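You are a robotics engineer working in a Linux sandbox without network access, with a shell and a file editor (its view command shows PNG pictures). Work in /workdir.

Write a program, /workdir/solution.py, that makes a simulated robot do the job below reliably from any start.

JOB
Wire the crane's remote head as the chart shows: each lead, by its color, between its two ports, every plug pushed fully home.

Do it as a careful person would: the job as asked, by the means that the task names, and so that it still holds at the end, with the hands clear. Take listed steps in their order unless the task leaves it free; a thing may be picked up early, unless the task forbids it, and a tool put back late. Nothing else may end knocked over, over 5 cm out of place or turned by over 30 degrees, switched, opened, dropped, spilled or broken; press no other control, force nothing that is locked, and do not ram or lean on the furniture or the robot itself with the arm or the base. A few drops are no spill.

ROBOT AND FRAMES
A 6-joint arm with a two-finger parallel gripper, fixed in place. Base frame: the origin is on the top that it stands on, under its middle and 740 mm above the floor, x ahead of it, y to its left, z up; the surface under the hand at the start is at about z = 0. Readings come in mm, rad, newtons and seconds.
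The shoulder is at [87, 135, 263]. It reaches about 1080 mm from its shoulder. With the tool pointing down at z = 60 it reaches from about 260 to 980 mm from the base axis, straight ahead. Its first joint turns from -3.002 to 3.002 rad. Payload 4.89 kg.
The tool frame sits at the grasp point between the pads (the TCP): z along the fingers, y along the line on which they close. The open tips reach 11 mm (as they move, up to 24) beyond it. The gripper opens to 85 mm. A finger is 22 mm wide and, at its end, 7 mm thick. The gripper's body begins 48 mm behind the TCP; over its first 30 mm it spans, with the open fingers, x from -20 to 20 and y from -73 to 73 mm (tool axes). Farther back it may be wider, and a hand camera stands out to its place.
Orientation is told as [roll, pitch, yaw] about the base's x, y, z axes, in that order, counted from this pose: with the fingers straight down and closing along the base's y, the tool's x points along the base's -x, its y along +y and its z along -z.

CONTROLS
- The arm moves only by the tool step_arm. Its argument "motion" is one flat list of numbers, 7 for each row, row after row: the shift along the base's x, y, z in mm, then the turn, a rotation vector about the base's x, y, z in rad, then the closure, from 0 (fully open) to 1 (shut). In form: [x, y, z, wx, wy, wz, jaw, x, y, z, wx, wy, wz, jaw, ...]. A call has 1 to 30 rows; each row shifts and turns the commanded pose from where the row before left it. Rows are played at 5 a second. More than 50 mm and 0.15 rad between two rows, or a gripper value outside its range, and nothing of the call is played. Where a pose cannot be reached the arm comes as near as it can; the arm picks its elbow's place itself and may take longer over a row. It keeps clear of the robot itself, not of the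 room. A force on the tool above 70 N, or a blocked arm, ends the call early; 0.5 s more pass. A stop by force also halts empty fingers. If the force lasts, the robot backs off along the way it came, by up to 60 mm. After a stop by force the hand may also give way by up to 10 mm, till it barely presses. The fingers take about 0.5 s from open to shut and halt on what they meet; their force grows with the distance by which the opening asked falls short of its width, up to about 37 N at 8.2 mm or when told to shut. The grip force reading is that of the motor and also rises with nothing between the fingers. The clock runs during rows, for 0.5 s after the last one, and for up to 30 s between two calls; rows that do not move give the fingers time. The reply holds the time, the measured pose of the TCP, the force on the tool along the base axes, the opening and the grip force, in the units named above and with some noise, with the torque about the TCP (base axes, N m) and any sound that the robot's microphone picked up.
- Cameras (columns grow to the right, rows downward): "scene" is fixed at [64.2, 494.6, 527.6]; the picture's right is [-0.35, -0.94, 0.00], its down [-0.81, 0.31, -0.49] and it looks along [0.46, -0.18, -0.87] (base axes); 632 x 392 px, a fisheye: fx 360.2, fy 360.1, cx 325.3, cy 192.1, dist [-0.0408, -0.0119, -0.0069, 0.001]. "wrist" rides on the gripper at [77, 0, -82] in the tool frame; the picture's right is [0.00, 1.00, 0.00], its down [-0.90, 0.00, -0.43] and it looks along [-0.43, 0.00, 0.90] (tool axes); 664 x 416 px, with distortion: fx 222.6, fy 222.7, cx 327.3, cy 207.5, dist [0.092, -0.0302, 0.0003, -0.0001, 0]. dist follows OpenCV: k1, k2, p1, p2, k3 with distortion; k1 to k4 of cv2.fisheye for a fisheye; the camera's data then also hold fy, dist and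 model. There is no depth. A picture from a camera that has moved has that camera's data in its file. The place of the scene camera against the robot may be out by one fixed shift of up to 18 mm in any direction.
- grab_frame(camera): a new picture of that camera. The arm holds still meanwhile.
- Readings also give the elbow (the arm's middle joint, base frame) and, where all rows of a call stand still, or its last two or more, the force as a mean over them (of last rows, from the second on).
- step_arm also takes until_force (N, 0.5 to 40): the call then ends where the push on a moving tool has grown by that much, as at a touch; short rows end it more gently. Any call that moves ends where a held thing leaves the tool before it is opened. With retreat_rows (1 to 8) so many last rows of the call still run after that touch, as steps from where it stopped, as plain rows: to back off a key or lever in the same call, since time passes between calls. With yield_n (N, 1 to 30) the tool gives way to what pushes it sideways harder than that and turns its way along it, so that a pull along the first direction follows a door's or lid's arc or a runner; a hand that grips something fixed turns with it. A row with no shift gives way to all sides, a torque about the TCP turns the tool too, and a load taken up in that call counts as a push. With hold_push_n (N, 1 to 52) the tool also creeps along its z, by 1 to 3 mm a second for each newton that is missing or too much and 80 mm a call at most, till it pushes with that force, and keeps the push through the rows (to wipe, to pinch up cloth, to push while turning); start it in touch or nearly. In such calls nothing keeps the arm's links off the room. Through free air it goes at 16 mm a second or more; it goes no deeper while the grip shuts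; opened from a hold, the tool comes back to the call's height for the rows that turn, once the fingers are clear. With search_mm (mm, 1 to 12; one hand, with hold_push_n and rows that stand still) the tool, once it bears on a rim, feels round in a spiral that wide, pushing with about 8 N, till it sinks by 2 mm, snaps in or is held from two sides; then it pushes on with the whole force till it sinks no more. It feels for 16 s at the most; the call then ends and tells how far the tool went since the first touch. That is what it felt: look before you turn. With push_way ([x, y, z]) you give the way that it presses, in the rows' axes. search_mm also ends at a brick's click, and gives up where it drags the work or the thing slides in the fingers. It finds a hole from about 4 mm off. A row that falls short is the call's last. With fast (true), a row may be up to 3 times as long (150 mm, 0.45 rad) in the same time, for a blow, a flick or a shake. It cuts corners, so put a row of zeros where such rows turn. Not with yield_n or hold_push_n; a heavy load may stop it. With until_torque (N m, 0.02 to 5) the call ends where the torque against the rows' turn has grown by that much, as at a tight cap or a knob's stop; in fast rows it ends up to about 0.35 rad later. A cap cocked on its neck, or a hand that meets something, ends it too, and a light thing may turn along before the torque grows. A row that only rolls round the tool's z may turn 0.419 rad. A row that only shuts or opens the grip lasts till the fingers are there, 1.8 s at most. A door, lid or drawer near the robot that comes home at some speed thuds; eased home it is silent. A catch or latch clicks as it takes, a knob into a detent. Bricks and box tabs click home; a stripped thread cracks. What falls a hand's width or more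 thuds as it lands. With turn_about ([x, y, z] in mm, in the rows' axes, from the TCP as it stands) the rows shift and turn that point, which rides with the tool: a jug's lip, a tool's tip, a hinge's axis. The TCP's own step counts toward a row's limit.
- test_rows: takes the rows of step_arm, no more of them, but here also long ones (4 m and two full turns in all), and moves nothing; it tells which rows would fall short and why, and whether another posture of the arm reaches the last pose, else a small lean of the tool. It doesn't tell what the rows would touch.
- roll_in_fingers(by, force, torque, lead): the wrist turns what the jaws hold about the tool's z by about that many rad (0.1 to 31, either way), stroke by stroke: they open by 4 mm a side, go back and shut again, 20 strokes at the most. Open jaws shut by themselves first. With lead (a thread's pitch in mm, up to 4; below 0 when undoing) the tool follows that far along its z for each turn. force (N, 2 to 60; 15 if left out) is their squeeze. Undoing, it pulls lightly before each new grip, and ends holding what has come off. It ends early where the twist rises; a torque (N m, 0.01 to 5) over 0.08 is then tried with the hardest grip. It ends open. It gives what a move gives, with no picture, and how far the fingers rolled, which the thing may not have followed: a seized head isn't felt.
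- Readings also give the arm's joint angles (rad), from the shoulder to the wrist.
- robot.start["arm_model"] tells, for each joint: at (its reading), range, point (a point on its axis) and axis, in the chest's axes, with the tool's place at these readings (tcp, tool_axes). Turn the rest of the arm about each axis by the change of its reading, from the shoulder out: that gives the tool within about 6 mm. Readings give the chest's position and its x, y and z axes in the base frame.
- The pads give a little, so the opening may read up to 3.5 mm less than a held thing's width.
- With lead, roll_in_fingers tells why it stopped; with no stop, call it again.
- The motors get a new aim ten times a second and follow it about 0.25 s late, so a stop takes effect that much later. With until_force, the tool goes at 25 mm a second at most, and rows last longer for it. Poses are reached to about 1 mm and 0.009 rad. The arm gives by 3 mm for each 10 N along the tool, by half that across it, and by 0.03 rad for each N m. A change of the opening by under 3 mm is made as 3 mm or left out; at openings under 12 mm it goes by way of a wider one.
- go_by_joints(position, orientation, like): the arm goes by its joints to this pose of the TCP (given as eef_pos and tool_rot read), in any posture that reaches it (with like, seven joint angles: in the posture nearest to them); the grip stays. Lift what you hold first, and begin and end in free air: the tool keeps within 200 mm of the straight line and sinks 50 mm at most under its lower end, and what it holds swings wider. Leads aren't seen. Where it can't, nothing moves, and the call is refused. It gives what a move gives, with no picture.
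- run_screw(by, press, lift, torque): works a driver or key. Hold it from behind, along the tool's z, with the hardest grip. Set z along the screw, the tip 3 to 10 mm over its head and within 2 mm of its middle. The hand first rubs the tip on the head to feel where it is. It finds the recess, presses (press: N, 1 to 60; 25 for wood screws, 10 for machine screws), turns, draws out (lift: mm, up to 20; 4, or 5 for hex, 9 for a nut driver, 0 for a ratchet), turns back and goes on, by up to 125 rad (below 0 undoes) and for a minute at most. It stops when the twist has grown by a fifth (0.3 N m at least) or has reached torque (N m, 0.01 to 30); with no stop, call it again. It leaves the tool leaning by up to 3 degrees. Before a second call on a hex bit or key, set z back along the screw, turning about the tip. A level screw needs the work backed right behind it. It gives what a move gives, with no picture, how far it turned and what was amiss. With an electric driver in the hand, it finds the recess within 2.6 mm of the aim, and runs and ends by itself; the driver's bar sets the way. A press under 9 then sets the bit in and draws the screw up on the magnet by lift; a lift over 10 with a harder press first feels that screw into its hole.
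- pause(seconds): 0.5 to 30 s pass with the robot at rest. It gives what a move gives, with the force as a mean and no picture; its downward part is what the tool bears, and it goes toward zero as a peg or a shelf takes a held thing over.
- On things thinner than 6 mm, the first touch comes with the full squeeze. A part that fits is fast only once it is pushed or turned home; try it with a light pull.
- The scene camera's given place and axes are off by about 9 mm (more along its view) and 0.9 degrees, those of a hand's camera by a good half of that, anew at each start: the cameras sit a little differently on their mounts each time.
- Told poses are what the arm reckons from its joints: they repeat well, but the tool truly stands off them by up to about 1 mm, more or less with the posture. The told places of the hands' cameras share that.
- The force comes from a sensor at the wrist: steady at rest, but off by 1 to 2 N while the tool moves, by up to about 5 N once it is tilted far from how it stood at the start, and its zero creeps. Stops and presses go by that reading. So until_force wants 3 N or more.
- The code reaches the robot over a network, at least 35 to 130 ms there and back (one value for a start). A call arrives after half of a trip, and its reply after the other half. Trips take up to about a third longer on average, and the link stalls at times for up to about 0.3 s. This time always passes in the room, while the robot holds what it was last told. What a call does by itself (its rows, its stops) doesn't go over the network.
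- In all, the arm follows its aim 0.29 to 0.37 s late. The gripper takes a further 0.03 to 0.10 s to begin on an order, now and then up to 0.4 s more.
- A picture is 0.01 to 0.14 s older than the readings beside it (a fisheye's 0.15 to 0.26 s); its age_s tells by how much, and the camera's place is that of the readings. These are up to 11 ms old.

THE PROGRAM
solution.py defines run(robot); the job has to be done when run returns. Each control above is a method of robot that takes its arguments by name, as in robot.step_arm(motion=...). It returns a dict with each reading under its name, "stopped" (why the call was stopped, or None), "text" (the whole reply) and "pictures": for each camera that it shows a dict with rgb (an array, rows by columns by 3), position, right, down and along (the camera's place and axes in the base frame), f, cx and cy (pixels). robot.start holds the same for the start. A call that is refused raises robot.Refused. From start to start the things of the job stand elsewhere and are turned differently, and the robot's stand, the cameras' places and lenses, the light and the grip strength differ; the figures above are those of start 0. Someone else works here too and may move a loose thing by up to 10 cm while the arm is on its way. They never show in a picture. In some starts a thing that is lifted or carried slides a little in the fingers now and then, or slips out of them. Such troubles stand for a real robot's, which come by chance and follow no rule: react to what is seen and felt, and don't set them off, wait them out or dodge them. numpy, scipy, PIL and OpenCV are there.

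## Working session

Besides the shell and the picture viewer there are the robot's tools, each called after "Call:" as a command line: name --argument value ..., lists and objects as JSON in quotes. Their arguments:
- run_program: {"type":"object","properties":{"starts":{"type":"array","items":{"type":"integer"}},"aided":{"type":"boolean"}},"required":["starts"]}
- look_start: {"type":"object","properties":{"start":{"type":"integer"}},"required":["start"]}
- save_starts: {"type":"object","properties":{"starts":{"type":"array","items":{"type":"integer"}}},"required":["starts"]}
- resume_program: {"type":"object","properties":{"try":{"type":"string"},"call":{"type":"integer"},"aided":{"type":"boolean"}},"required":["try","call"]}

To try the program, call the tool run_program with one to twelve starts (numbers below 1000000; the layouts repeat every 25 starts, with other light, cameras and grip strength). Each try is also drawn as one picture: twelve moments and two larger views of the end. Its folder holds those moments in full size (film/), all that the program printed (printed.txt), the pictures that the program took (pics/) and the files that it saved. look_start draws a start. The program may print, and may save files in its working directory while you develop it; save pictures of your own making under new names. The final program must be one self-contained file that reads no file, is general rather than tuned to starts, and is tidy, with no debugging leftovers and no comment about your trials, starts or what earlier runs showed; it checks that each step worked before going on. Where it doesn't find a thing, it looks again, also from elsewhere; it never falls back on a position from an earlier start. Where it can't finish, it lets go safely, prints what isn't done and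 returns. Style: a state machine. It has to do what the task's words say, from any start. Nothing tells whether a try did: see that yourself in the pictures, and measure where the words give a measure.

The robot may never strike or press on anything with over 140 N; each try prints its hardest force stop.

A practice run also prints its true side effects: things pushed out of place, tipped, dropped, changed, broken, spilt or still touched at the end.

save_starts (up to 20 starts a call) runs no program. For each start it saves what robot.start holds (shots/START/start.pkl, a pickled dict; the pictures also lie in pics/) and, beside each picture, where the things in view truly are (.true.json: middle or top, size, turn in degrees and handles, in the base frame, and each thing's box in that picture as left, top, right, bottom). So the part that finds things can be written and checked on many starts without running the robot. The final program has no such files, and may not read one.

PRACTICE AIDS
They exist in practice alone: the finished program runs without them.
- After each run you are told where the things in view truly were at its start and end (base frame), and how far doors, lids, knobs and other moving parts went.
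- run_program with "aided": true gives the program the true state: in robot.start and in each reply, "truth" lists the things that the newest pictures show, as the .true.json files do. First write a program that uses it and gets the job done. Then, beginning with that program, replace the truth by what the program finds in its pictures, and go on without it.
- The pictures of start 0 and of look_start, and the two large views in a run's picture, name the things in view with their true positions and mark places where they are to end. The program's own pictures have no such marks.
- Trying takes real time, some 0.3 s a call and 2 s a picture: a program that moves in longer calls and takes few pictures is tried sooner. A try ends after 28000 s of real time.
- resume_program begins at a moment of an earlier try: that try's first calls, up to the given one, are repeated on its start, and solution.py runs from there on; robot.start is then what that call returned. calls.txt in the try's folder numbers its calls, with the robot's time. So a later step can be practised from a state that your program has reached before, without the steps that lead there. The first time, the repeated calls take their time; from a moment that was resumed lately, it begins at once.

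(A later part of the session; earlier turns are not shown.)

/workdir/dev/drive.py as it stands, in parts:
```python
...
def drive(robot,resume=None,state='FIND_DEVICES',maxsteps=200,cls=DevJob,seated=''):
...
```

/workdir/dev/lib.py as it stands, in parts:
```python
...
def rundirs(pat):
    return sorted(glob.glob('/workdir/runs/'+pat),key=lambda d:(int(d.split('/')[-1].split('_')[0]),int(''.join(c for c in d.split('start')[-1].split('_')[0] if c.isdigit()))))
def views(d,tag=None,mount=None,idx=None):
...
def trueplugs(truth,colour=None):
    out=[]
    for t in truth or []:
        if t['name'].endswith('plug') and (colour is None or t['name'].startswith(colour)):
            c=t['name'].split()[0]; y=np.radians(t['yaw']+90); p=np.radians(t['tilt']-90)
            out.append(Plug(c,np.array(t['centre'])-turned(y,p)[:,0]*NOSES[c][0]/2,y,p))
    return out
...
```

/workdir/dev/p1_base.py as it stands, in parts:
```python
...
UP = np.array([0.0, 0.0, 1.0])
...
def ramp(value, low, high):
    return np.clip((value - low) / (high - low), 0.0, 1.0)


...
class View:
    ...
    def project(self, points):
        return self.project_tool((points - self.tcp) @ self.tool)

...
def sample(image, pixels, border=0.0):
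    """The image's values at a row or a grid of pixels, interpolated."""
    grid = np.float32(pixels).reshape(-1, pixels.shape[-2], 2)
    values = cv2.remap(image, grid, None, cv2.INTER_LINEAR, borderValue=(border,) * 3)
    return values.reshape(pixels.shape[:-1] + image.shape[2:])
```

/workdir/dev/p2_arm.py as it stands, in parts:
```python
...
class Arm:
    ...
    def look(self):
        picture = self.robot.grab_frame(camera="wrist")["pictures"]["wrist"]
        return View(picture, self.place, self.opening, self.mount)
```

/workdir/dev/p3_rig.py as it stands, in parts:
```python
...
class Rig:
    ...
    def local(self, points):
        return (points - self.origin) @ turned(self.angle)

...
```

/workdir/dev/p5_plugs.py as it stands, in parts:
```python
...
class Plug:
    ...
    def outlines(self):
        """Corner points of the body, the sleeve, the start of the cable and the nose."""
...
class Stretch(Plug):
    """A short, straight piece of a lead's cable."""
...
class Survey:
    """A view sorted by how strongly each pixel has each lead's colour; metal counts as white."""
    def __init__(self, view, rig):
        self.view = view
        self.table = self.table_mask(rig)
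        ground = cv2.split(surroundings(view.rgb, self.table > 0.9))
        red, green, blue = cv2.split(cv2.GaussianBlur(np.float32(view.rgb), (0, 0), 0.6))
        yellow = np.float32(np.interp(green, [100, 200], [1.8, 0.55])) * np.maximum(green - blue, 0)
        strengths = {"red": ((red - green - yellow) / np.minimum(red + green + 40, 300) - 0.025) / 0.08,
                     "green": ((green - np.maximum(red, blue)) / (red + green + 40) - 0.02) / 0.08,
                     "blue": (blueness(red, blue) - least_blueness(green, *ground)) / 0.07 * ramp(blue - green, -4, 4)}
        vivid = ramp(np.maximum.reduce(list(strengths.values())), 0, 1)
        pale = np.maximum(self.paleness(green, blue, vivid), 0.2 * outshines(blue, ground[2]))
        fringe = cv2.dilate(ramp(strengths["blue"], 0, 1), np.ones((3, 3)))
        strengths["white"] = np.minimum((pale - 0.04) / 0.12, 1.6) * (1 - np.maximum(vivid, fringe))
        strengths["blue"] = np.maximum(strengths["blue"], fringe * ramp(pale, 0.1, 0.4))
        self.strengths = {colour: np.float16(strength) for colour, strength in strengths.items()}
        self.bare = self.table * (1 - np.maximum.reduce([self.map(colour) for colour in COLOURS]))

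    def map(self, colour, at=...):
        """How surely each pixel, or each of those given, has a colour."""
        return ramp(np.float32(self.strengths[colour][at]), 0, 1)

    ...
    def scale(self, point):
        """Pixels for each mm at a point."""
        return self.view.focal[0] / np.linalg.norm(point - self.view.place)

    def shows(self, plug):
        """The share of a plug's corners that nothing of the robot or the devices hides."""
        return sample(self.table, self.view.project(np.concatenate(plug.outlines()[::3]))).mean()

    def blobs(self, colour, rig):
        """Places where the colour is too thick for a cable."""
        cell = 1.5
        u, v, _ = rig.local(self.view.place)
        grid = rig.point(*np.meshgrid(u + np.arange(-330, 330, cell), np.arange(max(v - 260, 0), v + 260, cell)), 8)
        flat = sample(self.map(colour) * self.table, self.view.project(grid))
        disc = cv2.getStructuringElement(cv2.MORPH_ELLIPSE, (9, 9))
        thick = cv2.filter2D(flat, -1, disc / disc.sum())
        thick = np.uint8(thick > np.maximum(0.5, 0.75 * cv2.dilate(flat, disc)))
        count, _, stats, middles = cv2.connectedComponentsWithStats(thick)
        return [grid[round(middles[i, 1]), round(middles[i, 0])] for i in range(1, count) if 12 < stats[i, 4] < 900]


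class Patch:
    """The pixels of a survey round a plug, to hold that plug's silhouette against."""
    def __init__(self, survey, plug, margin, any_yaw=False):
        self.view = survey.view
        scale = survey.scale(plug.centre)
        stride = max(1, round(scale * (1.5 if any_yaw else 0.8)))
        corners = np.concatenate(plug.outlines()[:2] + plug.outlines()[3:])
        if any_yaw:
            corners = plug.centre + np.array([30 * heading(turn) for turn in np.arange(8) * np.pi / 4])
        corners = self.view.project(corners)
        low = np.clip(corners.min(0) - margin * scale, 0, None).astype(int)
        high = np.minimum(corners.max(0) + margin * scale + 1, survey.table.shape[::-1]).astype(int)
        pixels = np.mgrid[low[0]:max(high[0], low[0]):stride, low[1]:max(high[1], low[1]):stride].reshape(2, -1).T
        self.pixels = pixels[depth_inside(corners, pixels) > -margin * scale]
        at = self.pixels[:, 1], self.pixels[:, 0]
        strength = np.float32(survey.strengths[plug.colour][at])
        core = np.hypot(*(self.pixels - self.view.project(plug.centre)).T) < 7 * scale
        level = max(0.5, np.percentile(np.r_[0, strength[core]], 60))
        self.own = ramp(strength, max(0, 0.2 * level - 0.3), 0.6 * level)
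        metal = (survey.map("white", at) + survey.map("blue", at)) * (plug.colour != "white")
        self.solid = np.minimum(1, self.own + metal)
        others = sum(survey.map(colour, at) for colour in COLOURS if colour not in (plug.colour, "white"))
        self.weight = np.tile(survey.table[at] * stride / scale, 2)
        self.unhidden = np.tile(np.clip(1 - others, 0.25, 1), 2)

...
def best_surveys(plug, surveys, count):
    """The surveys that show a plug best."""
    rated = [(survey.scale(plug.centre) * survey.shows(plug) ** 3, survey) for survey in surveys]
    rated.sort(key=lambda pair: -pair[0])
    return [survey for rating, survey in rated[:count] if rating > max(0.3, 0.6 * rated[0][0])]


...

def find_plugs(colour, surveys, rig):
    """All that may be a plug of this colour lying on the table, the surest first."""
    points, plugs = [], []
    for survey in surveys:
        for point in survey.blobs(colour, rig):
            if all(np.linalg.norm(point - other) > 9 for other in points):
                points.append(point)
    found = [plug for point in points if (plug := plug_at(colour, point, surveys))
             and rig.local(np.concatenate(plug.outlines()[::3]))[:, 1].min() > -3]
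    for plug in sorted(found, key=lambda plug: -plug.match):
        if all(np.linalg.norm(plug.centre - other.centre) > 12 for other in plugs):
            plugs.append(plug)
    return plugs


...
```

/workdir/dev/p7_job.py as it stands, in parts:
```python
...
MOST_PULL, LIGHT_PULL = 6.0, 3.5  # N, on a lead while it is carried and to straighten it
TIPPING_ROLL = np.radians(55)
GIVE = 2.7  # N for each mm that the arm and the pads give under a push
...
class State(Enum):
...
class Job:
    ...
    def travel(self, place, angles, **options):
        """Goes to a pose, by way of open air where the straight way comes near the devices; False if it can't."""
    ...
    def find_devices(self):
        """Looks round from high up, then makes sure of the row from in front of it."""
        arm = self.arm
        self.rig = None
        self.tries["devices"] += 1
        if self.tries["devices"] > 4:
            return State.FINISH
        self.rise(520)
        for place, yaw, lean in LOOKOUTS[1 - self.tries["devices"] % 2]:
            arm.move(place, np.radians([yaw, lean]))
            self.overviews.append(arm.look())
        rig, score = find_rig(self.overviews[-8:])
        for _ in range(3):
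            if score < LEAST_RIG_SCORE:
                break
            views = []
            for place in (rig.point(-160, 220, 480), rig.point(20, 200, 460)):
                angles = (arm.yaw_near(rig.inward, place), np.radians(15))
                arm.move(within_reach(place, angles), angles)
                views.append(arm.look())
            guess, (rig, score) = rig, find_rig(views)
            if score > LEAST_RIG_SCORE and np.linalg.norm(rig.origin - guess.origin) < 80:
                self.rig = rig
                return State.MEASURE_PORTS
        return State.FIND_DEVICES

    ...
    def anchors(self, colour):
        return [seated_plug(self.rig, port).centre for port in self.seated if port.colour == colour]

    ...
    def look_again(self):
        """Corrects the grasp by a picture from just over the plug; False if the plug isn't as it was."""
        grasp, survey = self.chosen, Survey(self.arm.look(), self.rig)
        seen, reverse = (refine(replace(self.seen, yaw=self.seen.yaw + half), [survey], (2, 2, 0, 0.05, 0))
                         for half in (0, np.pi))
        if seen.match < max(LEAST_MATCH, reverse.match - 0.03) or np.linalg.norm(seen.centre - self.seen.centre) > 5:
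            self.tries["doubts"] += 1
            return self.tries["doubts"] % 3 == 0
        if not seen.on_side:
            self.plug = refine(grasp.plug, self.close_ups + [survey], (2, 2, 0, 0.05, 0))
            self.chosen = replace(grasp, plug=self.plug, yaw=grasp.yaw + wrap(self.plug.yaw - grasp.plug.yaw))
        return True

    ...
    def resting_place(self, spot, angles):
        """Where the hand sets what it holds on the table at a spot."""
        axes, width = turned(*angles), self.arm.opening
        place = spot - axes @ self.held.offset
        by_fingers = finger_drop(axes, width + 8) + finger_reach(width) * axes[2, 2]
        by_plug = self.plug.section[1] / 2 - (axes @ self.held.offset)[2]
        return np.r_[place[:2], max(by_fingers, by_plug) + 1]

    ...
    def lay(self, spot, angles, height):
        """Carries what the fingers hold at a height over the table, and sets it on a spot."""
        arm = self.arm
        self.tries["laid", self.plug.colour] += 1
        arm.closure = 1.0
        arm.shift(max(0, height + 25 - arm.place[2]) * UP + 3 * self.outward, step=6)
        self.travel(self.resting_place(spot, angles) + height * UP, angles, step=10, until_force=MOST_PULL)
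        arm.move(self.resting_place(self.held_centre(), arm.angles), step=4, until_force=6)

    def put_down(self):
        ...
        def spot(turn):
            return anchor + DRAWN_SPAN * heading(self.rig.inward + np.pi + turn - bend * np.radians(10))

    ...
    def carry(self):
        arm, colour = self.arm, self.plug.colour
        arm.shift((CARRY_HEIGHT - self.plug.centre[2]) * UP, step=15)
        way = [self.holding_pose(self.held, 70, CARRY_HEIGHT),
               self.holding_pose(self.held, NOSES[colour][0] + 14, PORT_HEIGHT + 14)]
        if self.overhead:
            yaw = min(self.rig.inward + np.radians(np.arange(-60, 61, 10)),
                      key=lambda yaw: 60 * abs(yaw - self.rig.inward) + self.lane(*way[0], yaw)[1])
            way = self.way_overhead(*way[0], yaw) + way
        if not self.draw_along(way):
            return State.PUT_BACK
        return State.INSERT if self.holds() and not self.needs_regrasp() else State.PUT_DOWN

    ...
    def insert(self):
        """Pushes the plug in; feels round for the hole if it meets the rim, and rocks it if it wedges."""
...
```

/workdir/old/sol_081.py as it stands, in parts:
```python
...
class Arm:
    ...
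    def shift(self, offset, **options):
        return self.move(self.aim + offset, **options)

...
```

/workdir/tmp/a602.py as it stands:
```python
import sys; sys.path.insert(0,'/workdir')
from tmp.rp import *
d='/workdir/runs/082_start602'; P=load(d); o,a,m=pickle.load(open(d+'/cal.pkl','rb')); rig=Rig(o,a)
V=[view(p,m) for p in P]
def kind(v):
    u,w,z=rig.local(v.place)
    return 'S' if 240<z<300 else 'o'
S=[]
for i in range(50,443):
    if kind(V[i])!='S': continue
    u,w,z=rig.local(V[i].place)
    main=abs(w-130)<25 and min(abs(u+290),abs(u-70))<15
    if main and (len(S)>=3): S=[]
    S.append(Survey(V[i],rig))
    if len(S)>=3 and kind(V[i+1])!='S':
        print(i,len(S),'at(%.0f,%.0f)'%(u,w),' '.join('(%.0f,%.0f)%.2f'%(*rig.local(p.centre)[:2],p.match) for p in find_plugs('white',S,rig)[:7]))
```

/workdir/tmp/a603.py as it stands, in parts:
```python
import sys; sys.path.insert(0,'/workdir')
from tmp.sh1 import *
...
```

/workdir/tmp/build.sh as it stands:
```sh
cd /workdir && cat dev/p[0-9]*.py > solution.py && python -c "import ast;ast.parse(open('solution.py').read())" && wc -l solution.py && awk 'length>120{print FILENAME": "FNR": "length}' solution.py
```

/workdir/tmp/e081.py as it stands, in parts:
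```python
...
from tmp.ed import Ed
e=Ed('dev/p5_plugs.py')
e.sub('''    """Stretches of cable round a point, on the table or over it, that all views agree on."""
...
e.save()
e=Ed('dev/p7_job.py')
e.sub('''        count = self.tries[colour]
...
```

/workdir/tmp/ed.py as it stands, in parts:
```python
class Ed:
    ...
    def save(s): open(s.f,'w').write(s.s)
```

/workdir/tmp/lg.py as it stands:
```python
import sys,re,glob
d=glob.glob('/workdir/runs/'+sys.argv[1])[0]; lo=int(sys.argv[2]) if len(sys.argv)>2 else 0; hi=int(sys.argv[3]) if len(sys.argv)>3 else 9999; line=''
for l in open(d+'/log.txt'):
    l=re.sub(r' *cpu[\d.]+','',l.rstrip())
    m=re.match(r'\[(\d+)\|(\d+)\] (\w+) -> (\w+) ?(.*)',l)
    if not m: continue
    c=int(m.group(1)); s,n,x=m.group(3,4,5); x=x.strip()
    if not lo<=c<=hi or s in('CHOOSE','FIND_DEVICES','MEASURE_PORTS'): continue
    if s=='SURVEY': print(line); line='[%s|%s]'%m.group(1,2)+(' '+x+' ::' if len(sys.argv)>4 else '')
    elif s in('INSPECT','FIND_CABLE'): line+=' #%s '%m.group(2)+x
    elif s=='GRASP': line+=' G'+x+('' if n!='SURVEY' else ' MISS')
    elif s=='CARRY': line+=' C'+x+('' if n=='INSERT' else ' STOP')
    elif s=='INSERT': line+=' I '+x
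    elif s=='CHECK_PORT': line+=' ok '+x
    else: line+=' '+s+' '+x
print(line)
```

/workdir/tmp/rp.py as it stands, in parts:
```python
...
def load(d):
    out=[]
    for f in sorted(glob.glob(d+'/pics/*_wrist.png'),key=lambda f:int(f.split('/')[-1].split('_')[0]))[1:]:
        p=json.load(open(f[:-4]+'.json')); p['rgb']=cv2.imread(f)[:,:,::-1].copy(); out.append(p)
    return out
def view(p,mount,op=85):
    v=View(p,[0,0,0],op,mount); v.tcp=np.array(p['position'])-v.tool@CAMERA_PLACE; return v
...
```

```bash
cd /workdir && cat > tmp/e083.py <<'E'
import sys; sys.path.insert(0,'/workdir')
from tmp.ed import Ed
e=Ed('dev/p5_plugs.py')
e.sub('''        self.bare = self.table *''','''        self.glare = ramp(np.minimum(blue, ground[2]), 238, 246)
        self.bare = self.table *''')
e.sub('''    def blobs(self, colour, rig):''','''    def loses(self, plug):
        """The share of a plug's body that is white on a table that glares as white."""
        return sample(self.glare, self.view.project(plug.outlines()[0])).mean() * (plug.colour == "white")

    def blobs(self, colour, rig):''')
e.sub('''        self.weight = np.tile(survey.table[at] * stride / scale, 2)
''','''        telling = survey.table[at] * (1 - survey.glare[at] * (plug.colour == "white"))
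        self.weight = np.tile(telling * stride / scale, 2)
''')
e.sub('''    rated = [(survey.scale(plug.centre) * survey.shows(plug) ** 3, survey) for survey in surveys]
''','''    rated = [(survey.scale(plug.centre) * survey.shows(plug) ** 3 * (1 - survey.loses(plug) / 2), survey)
             for survey in surveys]
''')
e.sub('''def find_plugs(colour, surveys, rig):''','''def has_edges(plug, survey):
    """Whether a picture has sharp edges round a white plug, as it has not round a pale spot of the table."""
    brightness = cv2.GaussianBlur(np.log(np.float32(survey.view.rgb[..., 2]) + 12), (0, 0), 0.8)
    columns, rows = Patch(survey, plug, 3.5).pixels.T
    return np.percentile(np.r_[0, np.hypot(*np.gradient(brightness))[rows, columns]], 90) > 0.085


def find_plugs(colour, surveys, rig):''')
e.sub('''             and rig.local(np.concatenate(plug.outlines()[::3]))[:, 1].min() > -3]
''','''             and rig.local(np.concatenate(plug.outlines()[::3]))[:, 1].min() > -3
             and (colour != "white" or any(has_edges(plug, survey) for survey in best_surveys(plug, surveys, 1)))]
''')
e.save()
E
python tmp/e083.py && python tmp/a603.py && python tmp/a602.py
```

```text
194 [-343.  356.] 0.68 [1.333 0.224 0.094 0.237 0.078]
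194 [193.  26.] 0.66 [0.644 0.093 0.021 0.084 0.023]
194 [-349.  202.] 0.49 [1.6   0.27  0.201 0.297 0.218]
314 [-363.  343.] 0.61 [1.333 0.221 0.052 0.254 0.046]
410 [-393.  351.] 0.54 [0.683 0.206 0.058 0.219 0.064]
426 [-392.  350.] 0.59 [1.333 0.213 0.072 0.226 0.068]
85 [-176.  172.] 0.57 [1.6   0.282 0.19  0.3   0.187]
85 [-161.  354.] 0.54 [1.333 0.146 0.057 0.13  0.072]
85 [-194.  224.] 0.37 [1.6   0.233 0.151 0.227 0.152]
92 [189.  26.] 0.54 [0.276 0.109 0.036 0.111 0.036]
199 (array([-343.2,  355.6,   11.1]), np.float64(0.79), np.float64(85.0), True, np.float64(0.0))
   again 0.6 [-3.8  6.5  0. ]
   again 0.52 [-3.5 -0.6  0. ]
320 (array([-362.3,  342.9,   11.1]), np.float64(0.76), np.float64(72.0), True, np.float64(0.0))
416 (array([-392.1,  349.8,   11.1]), np.float64(0.77), np.float64(70.0), True, np.float64(0.0))
   again 0.0 [ 5.6 14.3  0. ]
   again 0.0 [ 4.9 14.5  0. ]
438 (array([-391.8,  350.1,   11.1]), np.float64(0.77), np.float64(71.0), True, np.float64(0.0))
   again 0.45 [1.9 7.8 0. ]
   again 0.42 [0.5 4.  0. ]
52 3 at(74,133) (-177,176)0.50 (-190,221)0.39 (-292,15)0.32 (-129,145)0.23 (-112,201)0.20
76 3 at(-288,133) (190,28)0.52 (-177,175)0.50 (-293,12)0.40 (-190,221)0.37 (-131,144)0.22 (-111,202)0.22
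81 5 at(-427,132) (190,28)0.52 (-177,175)0.50 (-192,223)0.38 (-205,223)0.34 (-302,13)0.25 (-131,144)0.22 (-111,202)0.22
88 9 at(177,114) (-161,354)0.54 (-177,175)0.50 (192,26)0.44 (-191,224)0.39 (-114,203)0.27 (-302,13)0.25 (-131,144)0.22
96 5 at(-426,133) (189,26)0.54 (-197,222)0.34 (-164,341)0.33 (-197,178)0.31 (-302,14)0.27 (-129,146)0.21 (-113,201)0.18
103 9 at(177,113) (-166,338)0.49 (-203,224)0.37 (-197,178)0.31 (-302,14)0.27 (-115,203)0.26 (-129,146)0.21
124 3 at(73,132) (-296,17)0.50 (-207,219)0.33 (-207,171)0.31 (-112,202)0.24 (-129,144)0.23
138 5 at(-426,133) (-301,16)0.31 (-207,171)0.31 (-112,202)0.24 (-129,144)0.23 (-206,220)0.22
145 9 at(176,113) (-331,335)0.62 (-297,193)0.42 (61,18)0.41 (-206,224)0.32 (-301,16)0.31 (-207,171)0.31 (-114,204)0.26
163 3 at(73,131) (-267,205)0.45 (-210,218)0.34 (185,25)0.31 (-199,178)0.30 (-129,145)0.23 (-112,201)0.23
175 3 at(73,132) (-321,193)0.45 (61,18)0.41 (-398,80)0.32 (-210,221)0.32 (-207,177)0.29 (-112,201)0.23 (-129,145)0.23
187 9 at(177,113) (-342,355)0.66 (-322,192)0.47 (60,18)0.43 (-207,223)0.33 (-207,177)0.29 (-115,203)0.27 (-389,75)0.26
198 5 at(-396,303) (-343,356)0.68 (193,26)0.66 (-349,202)0.49 (-206,224)0.34 (-209,176)0.29 (-114,204)0.24 (-415,73)0.23
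205 3 at(73,132) (192,25)0.57 (-346,201)0.46 (-210,221)0.34 (-209,176)0.29 (-130,144)0.21 (-112,200)0.20
217 9 at(177,113) (-343,356)0.57 (193,25)0.54 (-349,202)0.50 (-206,224)0.34 (-209,176)0.29 (-114,203)0.25 (-130,144)0.21
229 3 at(74,131) (-372,200)0.55 (61,22)0.43 (-209,222)0.34 (-208,176)0.30 (-112,201)0.24 (-417,74)0.23 (-129,146)0.22
238 3 at(73,132) (-375,202)0.55 (-206,220)0.34 (-208,176)0.27 (-129,145)0.23 (-417,75)0.22 (-112,201)0.21
253 9 at(177,114) (-373,201)0.43 (188,25)0.41 (-364,348)0.33 (-208,222)0.33 (-208,176)0.27 (-114,203)0.26 (-129,145)0.23
262 3 at(73,134) (-439,198)0.39 (-425,169)0.38 (-242,208)0.35 (-230,169)0.31 (-130,146)0.24 (-430,69)0.22 (-113,201)0.21
271 6 at(-427,132) (-373,335)0.58 (-426,167)0.47 (-435,191)0.44 (-230,169)0.31 (-233,212)0.31 (-115,203)0.27 (-130,146)0.24
277 9 at(176,113) (193,26)0.62 (-373,335)0.58 (-426,167)0.47 (-435,191)0.44 (-230,169)0.31 (-233,212)0.31 (-115,203)0.27
295 9 at(177,113) (-362,344)0.63 (135,25)0.52 (184,24)0.45 (63,20)0.42 (-233,213)0.31 (-232,173)0.28 (-114,202)0.27
307 3 at(-287,131) (-415,73)0.43 (-241,208)0.38 (-232,173)0.32 (-111,202)0.22 (-131,144)0.22
319 9 at(177,113) (-363,343)0.61 (186,25)0.42 (-239,209)0.38 (-232,173)0.32 (-113,203)0.27 (-412,72)0.23 (-131,144)0.22
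331 3 at(74,132) (-340,186)0.42 (-241,208)0.35 (-228,168)0.31 (-112,201)0.22 (-129,146)0.21
349 9 at(177,113) (-353,338)0.72 (-342,187)0.47 (-326,161)0.37 (-239,210)0.35 (-228,168)0.31 (-114,203)0.25 (-129,146)0.21
367 6 at(-426,132) (-392,346)0.55 (-371,185)0.48 (-242,212)0.34 (-231,171)0.29 (-114,204)0.24 (-129,145)0.23
373 9 at(177,112) (189,25)0.60 (-392,346)0.55 (-371,185)0.48 (63,21)0.44 (-242,212)0.34 (-231,171)0.29 (-114,204)0.24
394 9 at(177,113) (-392,343)0.61 (192,25)0.53 (-369,184)0.47 (-238,211)0.33 (-229,167)0.31 (-424,13)0.28 (-115,204)0.27
403 3 at(73,131) (61,17)0.38 (-402,170)0.35 (-239,208)0.35 (-420,69)0.33 (-429,102)0.30 (-231,171)0.29 (-112,201)0.24
415 9 at(177,113) (-393,351)0.54 (-406,170)0.42 (62,20)0.41 (-241,212)0.34 (-429,101)0.32 (-414,71)0.31 (-424,15)0.31
422 3 at(74,133) (58,17)0.45 (-237,210)0.36 (-402,171)0.35 (-230,171)0.31 (-426,71)0.25 (-129,145)0.22 (-112,201)0.20
431 9 at(177,113) (-392,350)0.59 (62,19)0.45 (186,26)0.43 (-405,172)0.41 (-241,213)0.33 (-230,171)0.31 (-115,203)0.26
```

View /workdir/tmp/g.png

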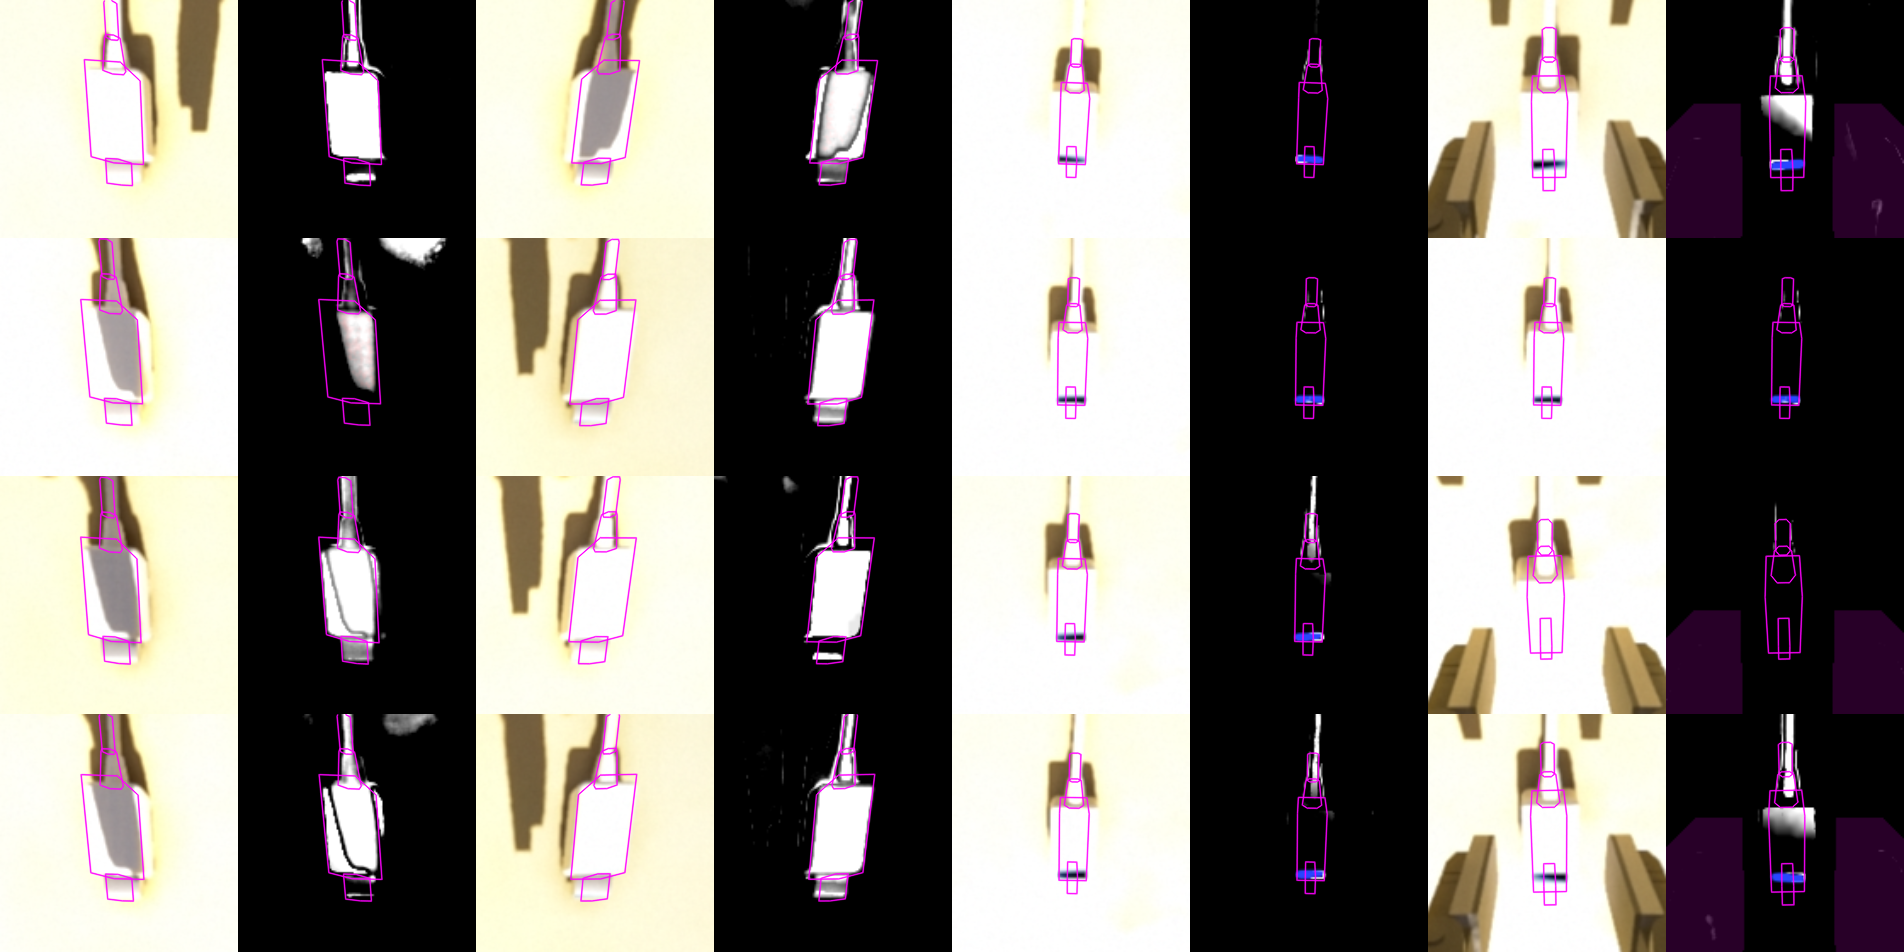

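```bash
cd /workdir && cat > tmp/e084.py <<'E'
import sys; sys.path.insert(0,'/workdir')
from tmp.ed import Ed
e=Ed('dev/p7_job.py')
e.sub('''        grasp, survey = self.chosen, Survey(self.arm.look(), self.rig)
''','''        grasp, survey = self.chosen, Survey(self.arm.look(), self.rig)
        if survey.loses(self.seen) > 0.4:
            return True
''')
e.sub('''        """Carries what the fingers hold at a height over the table, and sets it on a spot."""
        arm = self.arm
        self.tries["laid", self.plug.colour] += 1
''','''        """Carries what the fingers hold at a height over the table, and sets it on a spot.

        A cable is drawn slowly and lightly, as it may be held close to its seated plug.
        """
        arm = self.arm
        step, pull = (1.5, LIGHT_PULL) if isinstance(self.plug, Stretch) and self.anchors(self.plug.colour) else (10, MOST_PULL)
        self.tries["laid", self.plug.colour] += 1
''')
e.sub('''        arm = self.arm
        step, pull = (1.5, LIGHT_PULL) if isinstance(self.plug, Stretch) and self.anchors(self.plug.colour) else (10, MOST_PULL)
        self.tries["laid", self.plug.colour] += 1
''','''        arm, colour = self.arm, self.plug.colour
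        step, pull = (1.5, LIGHT_PULL) if isinstance(self.plug, Stretch) and self.anchors(colour) else (10, MOST_PULL)
        self.tries["laid", colour] += 1
''')
e.sub("angles) + height * UP, angles, step=10, until_force=MOST_PULL)","angles) + height * UP, angles, step=step, until_force=pull)")
e.save()
E
python tmp/e084.py && cat > tmp/reg.py <<'E'
import sys,glob,pickle,os; sys.path.insert(0,'/workdir')
import dev.lib as N
from dev.lib import rundirs,views,trueplugs,np,cv2
O={}
for f in sorted(glob.glob('/workdir/old/dev081/p[0-9]*.py')): exec(compile(open(f).read(),f,'exec'),O)
N=vars(N)
from multiprocessing import Pool
cv2.setNumThreads(1)
def job(d):
    try: o,a,m=pickle.load(open(d+'/cal.pkl','rb')); rig=N['Rig'](o,a); V=views(d,'SURVEY',m); I=views(d,'INSPECT',m)
    except Exception as e: return []
    out=[]; name=d.split('/')[-1]
    for k in range(0,min(len(V)-2,12),3):
        X=V[k:k+3]
        if X[0].truth is None: continue
        S=[N['Survey'](v,rig) for v in X]; T=[]
        for q in [q for v in X for q in trueplugs(v.truth,'white') if q.centre[2]<30]:
            if all(np.linalg.norm(q.centre-t.centre)>5 for t in T): T.append(q)
        F=[[p for p in L['find_plugs']('white',S,rig) if p.match>0.5] for L in (O,N)]
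        for q in T: out.append(('T',name,X[0].i,*rig.local(q.centre)[:2],*[max([p.match for p in f if np.linalg.norm((p.centre-q.centre)[:2])<12]+[0]) for f in F]))
        out.append(('F',name,X[0].i,*[sum(all(np.linalg.norm((p.centre-q.centre)[:2])>12 for q in T) and p.match>th for p in f) for th in (0.5,0.68) for f in F]))
    for k in range(0,len(I)-2,3):
        X=I[k:k+3]
        if X[0].truth is None or X[2].i!=X[0].i+2: continue
        c=np.mean([v.place for v in X],0); T=[q for v in X for q in trueplugs(v.truth,'white') if q.centre[2]<30 and np.linalg.norm((q.centre-c)[:2])<25]
        if not T: continue
        q=T[0]; S=[N['Survey'](v,rig) for v in X]
        if max(s.loses(q) for s in S)<0.02: out.append(('n',)); continue
        r=[]
        for L in (O,N):
            p=L['plug_at']('white',q.centre+[1,1,0],S); p=p and L['posed'](p,S)
            r+=[*((p.centre-q.centre)@q.axes),np.degrees(N['wrap'](p.yaw-q.yaw)),p.on_side,p.match] if p else [0]*6
        out.append(('I',name,X[0].i,*[s.loses(q) for s in S],*r))
    return out
if __name__=='__main__':
    D=[d for d in rundirs('*') if os.path.exists(d+'/meta.pkl') and os.path.exists(d+'/cal.pkl')]
    with Pool(2) as p: R=sum(p.map(job,D,1),[])
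    pickle.dump(R,open('/workdir/tmp/reg.pkl','wb'))
    T=[r for r in R if r[0]=='T']; A=np.array([r[-2:] for r in T]); print(len(T),(A>0.5).sum(0),(A>.68).sum(0))
    for r in T:
        if abs(r[-1]-r[-2])>0.04: print(r[1],r[2],np.round(r[3:],2))
    print('false',np.sum([r[3:] for r in R if r[0]=='F'],0),'no glare',sum(r[0]=='n' for r in R))
    np.set_printoptions(suppress=True,linewidth=200)
    for r in R:
        if r[0]=='I': print(r[1],r[2],np.round(r[3:6],1),np.round(r[6:12],2),np.round(r[12:],2))
E
time timeout 575 python tmp/reg.py
```

```text
535 [525 529] [520 521]
033_start38 26 [-137.52  184.91    0.      0.79]
037_start147 36 [-122.17  154.45    0.      0.76]
040_start147 24 [-122.4   154.38    0.      0.67]
044_start213 26 [-136.85  184.97    0.      0.75]
false [196 122  54  37] no glare 197
033_start38 132 [0.2 0.  0. ] [-0.06  0.43 -0.5   0.15  0.    0.9 ] [-0.06  0.43 -0.5   0.15  0.    0.9 ]
037_start147 89 [0. 0. 0.] [ 0.64 -1.36  0.64 -0.47  0.    0.67] [ 0.39 -1.5  -0.5  -0.56  0.    0.79]
039_start147 100 [0. 0. 0.] [0.03 0.34 2.5  2.4  1.   0.85] [0.06 0.33 2.5  2.51 1.   0.85]
039_start147 119 [0.  0.2 0. ] [ 1.22 -0.52 -0.5  -2.74  0.    0.75] [ 1.31 -0.68  1.   -0.49  0.    0.82]
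039_start147 180 [0.  0.1 0. ] [  4.29   5.91   0.28 -98.71   1.     0.56] [  4.16   4.64   0.91 -96.7    1.     0.57]
040_start147 55 [0.  0.3 0. ] [ 0.49 -0.9  -0.5  -0.41  0.    0.88] [ 0.49 -0.9  -0.5  -0.41  0.    0.88]
real	4m50.314s
user	9m18.975s
sys	0m3.084s
```

```bash
cd /workdir && cat > solution.py <<'E'
import sys; sys.path.insert(0,"/workdir")
from dev.drive import *
class Tug(DevJob):
    n=0
    def choose(s):
        if s.n<4 and s.anchors('white'):
            s.n+=1; s.port,s.overhead=None,False
            s.plug=Stretch('white',s.anchors('white')[0]+(50+10*s.n)*s.outward,0.0)
            return State.FIND_CABLE
        return super().choose()
def run(robot):
    drive(robot,resume=('082_start602',179),state='SURVEY',maxsteps=90,seated='r6',cls=Tug)
E
sed -n 176,182p runs/082_start602/calls.txt
```

```text
176 332.7 s step_arm
177 334.0 s step_arm
178 340.3 s step_arm
179 340.4 s grab_frame
180 342.2 s step_arm
181 342.3 s grab_frame
182 344.2 s step_arm
```

Call:
resume_program --try "082_start602" --call 179 --aided true

```text
start 602: the program ran to its end; ended at 959 s after 414 calls; force stops 0; side effects: none; picture: runs/083_start602/film.png
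truly, at the start (base frame, mm): red lead middle [761.0, 302.0, 4.0]; red plug middle [663.0, 362.0, 7.0], turned 72.0 degrees; red plug middle [646.0, 313.0, 7.0], turned 71.0 degrees; green lead middle [650.0, 358.0, 3.0]; green plug middle [538.0, 428.0, 7.0], turned 69.0 degrees; green plug middle [520.0, 380.0, 7.0], turned 69.0 degrees; blue lead middle [312.0, 393.0, 4.0]; blue plug middle [427.0, 451.0, 7.0], turned -77.0 degrees; blue plug middle [445.0, 401.0, 7.0], turned -73.0 degrees; white lead middle [271.0, 357.0, 4.0]; white plug middle [382.0, 320.0, 7.0], turned -117.0 degrees; white plug middle [352.0, 281.0, 7.0], turned -120.0 degrees; wiring chart middle [520.0, -19.0, 183.0], turned 180.0 degrees
truly, at the end (base frame, mm): red lead middle [751.0, 349.0, 21.0]; red plug middle [700.0, 241.0, 40.0], turned -180.0 degrees; red plug middle [805.0, 241.0, 40.0], turned -180.0 degrees; green lead middle [564.0, 362.0, 20.0]; green plug middle [485.0, 239.0, 40.0], turned -180.0 degrees; green plug middle [640.0, 239.0, 40.0], turned -180.0 degrees; blue lead middle [499.0, 362.0, 20.0]; blue plug middle [580.0, 239.0, 40.0], turned -180.0 degrees; blue plug middle [425.0, 239.0, 40.0], turned -180.0 degrees; white lead middle [306.0, 347.0, 22.0]; white plug middle [365.0, 241.0, 40.0], turned -180.0 degrees; white plug middle [250.0, 241.0, 40.0], turned 180.0 degrees
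w:tug w:mv w:tug w:mv w:tug w:mv w:tug w:mv W G G B B | 8 {}
```

```bash
cd /workdir && python tmp/lg.py 083_start602; grep "PUT_DOWN" runs/083_start602/moves.txt | grep until_force | cut -c1-260 | head -30
```

```text
[179|0] #3 Wc(-251,103,14) h139 >aside {L0 b0 op22 f0 c26} Gw2.8 PUT_DOWN to(-315,150)
[204|6] #9 Wc(-252,103,14) h-50 >aside {FL0 b0 op22 f0 c21} Gw2.8 PUT_DOWN to(-317,150)
[227|12] #15 Wc(-246,107,14) h-61 >aside {FL0 b0 op22 f0 c21} Gw2.8 PUT_DOWN to(-311,155)
[250|18] #21 Wc(-244,110,10) h-62 >aside {FL0 b0 op22 f0 c21} Gw2.3 PUT_DOWN to(-309,157)
[273|24] #33 W(-165,345,7) h170 m0.78 >-390 {FL-33 b0 op36 sw190 f0 c16} Gw20.7 C(0.1,0.0,0.2) p0 I 0.7:15 ok 
[327|39] #43 G(-114,132,8) h-120 m0.90 >0 {FL-33 b0 op30 sw120 f0 c35} Gw14.7 C(1.1,0.3,0.1) p0 I 1.5:9S ok 
[368|49] #52 G(-78,191,8) h-93 m0.89 >-155 {FL-33 b0 op30 sw93 f0 c72} Gw15.2 C(0.3,0.2,0.2) p0 I 1.1:9S ok 
[408|58] #64 B(-198,168,8) h113 m0.87 >-215 {L0 b4 op30 sw-113 f0 c31} Gw15.2 C(0.8,0.1,-0.2) p0 I 1.4:14 ok 
[455|70] #73 B(-214,221,8) h100 m0.84 >-60 {L0 b4 op30 sw-100 f0 c61} Gw14.7 C(0.4,0.1,0.0) p0 I 1.2:13 ok 
[495|79] PRESS_HOME  CHECK_ALL  FINISH 
201 PUT_DOWN t 376.8 29 {'until_force': 3.5} [380.2, 340.5, 43.8] [0.0, 0.006, 0.858] F [-0.5, -4.2, 0.3] w 2.8 29.8 q7 -0.332 stopped in row 10: the force on the tool changed by as much as was asked; the commanded po []
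202 PUT_DOWN t 378.7 6 {'until_force': 6} [379.3, 340.0, 25.7] [-0.002, 0.009, 0.859] F [-0.7, -6.4, 2.5] w 2.8 30.2 q7 -0.332  []
224 PUT_DOWN t 411.4 29 {'until_force': 3.5} [382.7, 337.0, 42.9] [-0.004, 0.004, 0.7] F [-0.1, -4.7, 0.4] w 2.8 29.5 q7 -0.182 stopped in row 6: the force on the tool changed by as much as was asked; the commanded pos []
225 PUT_DOWN t 413.4 6 {'until_force': 6} [382.6, 334.8, 26.1] [-0.009, 0.01, 0.701] F [-0.3, -4.6, 1.9] w 2.8 29.5 q7 -0.183 stopped in row 6: the force on the tool changed by as much as was asked; the commanded pos []
247 PUT_DOWN t 447.8 29 {'until_force': 3.5} [386.1, 342.9, 43.5] [0.001, 0.002, 0.515] F [0.2, -3.7, 0.5] w 2.8 29.8 q7 0.009 stopped in row 7: the force on the tool changed by as much as was asked; the commanded pos []
248 PUT_DOWN t 449.7 6 {'until_force': 6} [386.8, 342.1, 25.9] [-0.003, 0.005, 0.517] F [-0.8, -6.8, 2.3] w 2.8 30.4 q7 0.007  []
270 PUT_DOWN t 487.3 29 {'until_force': 3.5} [387.6, 348.5, 42.8] [0.004, 0.002, 0.485] F [-0.3, -3.3, 0.2] w 2.3 30.0 q7 0.045 stopped in row 9: the force on the tool changed by as much as was asked; the commanded pos []
271 PUT_DOWN t 489.2 6 {'until_force': 6} [388.3, 347.8, 26.2] [0.002, 0.002, 0.485] F [-0.2, -6.3, 1.8] w 2.8 30.1 q7 0.044  []
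```

```bash
cd /workdir && cat > tmp/e085.py <<'E'
import sys; sys.path.insert(0,'/workdir')
from tmp.ed import Ed
e=Ed('dev/p7_job.py')
e.sub('''        self.travel(self.resting_place(spot, angles) + height * UP, angles, step=step, until_force=pull)
''','''        start = arm.aim
        if not self.travel(self.resting_place(spot, angles) + height * UP, angles, step=step, until_force=pull):
            back = start - arm.aim
            arm.shift(back * SLACK / max(np.linalg.norm(back), SLACK))
''')
e.sub('''TIPPING_ROLL = ''','''SLACK = 10.0  # given to a lead that has come taut
TIPPING_ROLL = ''')
e.save()
E
python tmp/e085.py && sh tmp/build.sh && python tmp/unused.py; awk 'length>120' solution.py; diff old/sol_081.py solution.py; cp solution.py old/sol_084.py; mkdir -p old/dev084; cp dev/*.py old/dev084/
```

```text
1793 solution.py
518a519
>         self.glare = ramp(np.minimum(blue, ground[2]), 238, 246)
553a555,558
>     def loses(self, plug):
>         """The share of a plug's body that is white on a table that glares as white."""
>         return sample(self.glare, self.view.project(plug.outlines()[0])).mean() * (plug.colour == "white")
> 
590c595,596
<         self.weight = np.tile(survey.table[at] * stride / scale, 2)
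---
>         telling = survey.table[at] * (1 - survey.glare[at] * (plug.colour == "white"))
>         self.weight = np.tile(telling * stride / scale, 2)
639c645,646
<     rated = [(survey.scale(plug.centre) * survey.shows(plug) ** 3, survey) for survey in surveys]
---
>     rated = [(survey.scale(plug.centre) * survey.shows(plug) ** 3 * (1 - survey.loses(plug) / 2), survey)
>              for survey in surveys]
657a665,671
> def has_edges(plug, survey):
>     """Whether a picture has sharp edges round a white plug, as it has not round a pale spot of the table."""
>     brightness = cv2.GaussianBlur(np.log(np.float32(survey.view.rgb[..., 2]) + 12), (0, 0), 0.8)
>     columns, rows = Patch(survey, plug, 3.5).pixels.T
>     return np.percentile(np.r_[0, np.hypot(*np.gradient(brightness))[rows, columns]], 90) > 0.085
> 
> 
666c680,681
<              and rig.local(np.concatenate(plug.outlines()[::3]))[:, 1].min() > -3]
---
>              and rig.local(np.concatenate(plug.outlines()[::3]))[:, 1].min() > -3
>              and (colour != "white" or any(has_edges(plug, survey) for survey in best_surveys(plug, surveys, 1)))]
965a981
> SLACK = 10.0  # given to a lead that has come taut
1343a1360,1361
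>         if survey.loses(self.seen) > 0.4:
>             return True
1445,1447c1463,1469
<         """Carries what the fingers hold at a height over the table, and sets it on a spot."""
<         arm = self.arm
<         self.tries["laid", self.plug.colour] += 1
---
>         """Carries what the fingers hold at a height over the table, and sets it on a spot.
> 
>         A cable is drawn slowly and lightly, as it may be held close to its seated plug.
>         """
>         arm, colour = self.arm, self.plug.colour
>         step, pull = (1.5, LIGHT_PULL) if isinstance(self.plug, Stretch) and self.anchors(colour) else (10, MOST_PULL)
>         self.tries["laid", colour] += 1
1450c1472,1475
<         self.travel(self.resting_place(spot, angles) + height * UP, angles, step=10, until_force=MOST_PULL)
---
>         start = arm.aim
>         if not self.travel(self.resting_place(spot, angles) + height * UP, angles, step=step, until_force=pull):
>             back = start - arm.aim
>             arm.shift(back * SLACK / max(np.linalg.norm(back), SLACK))
```

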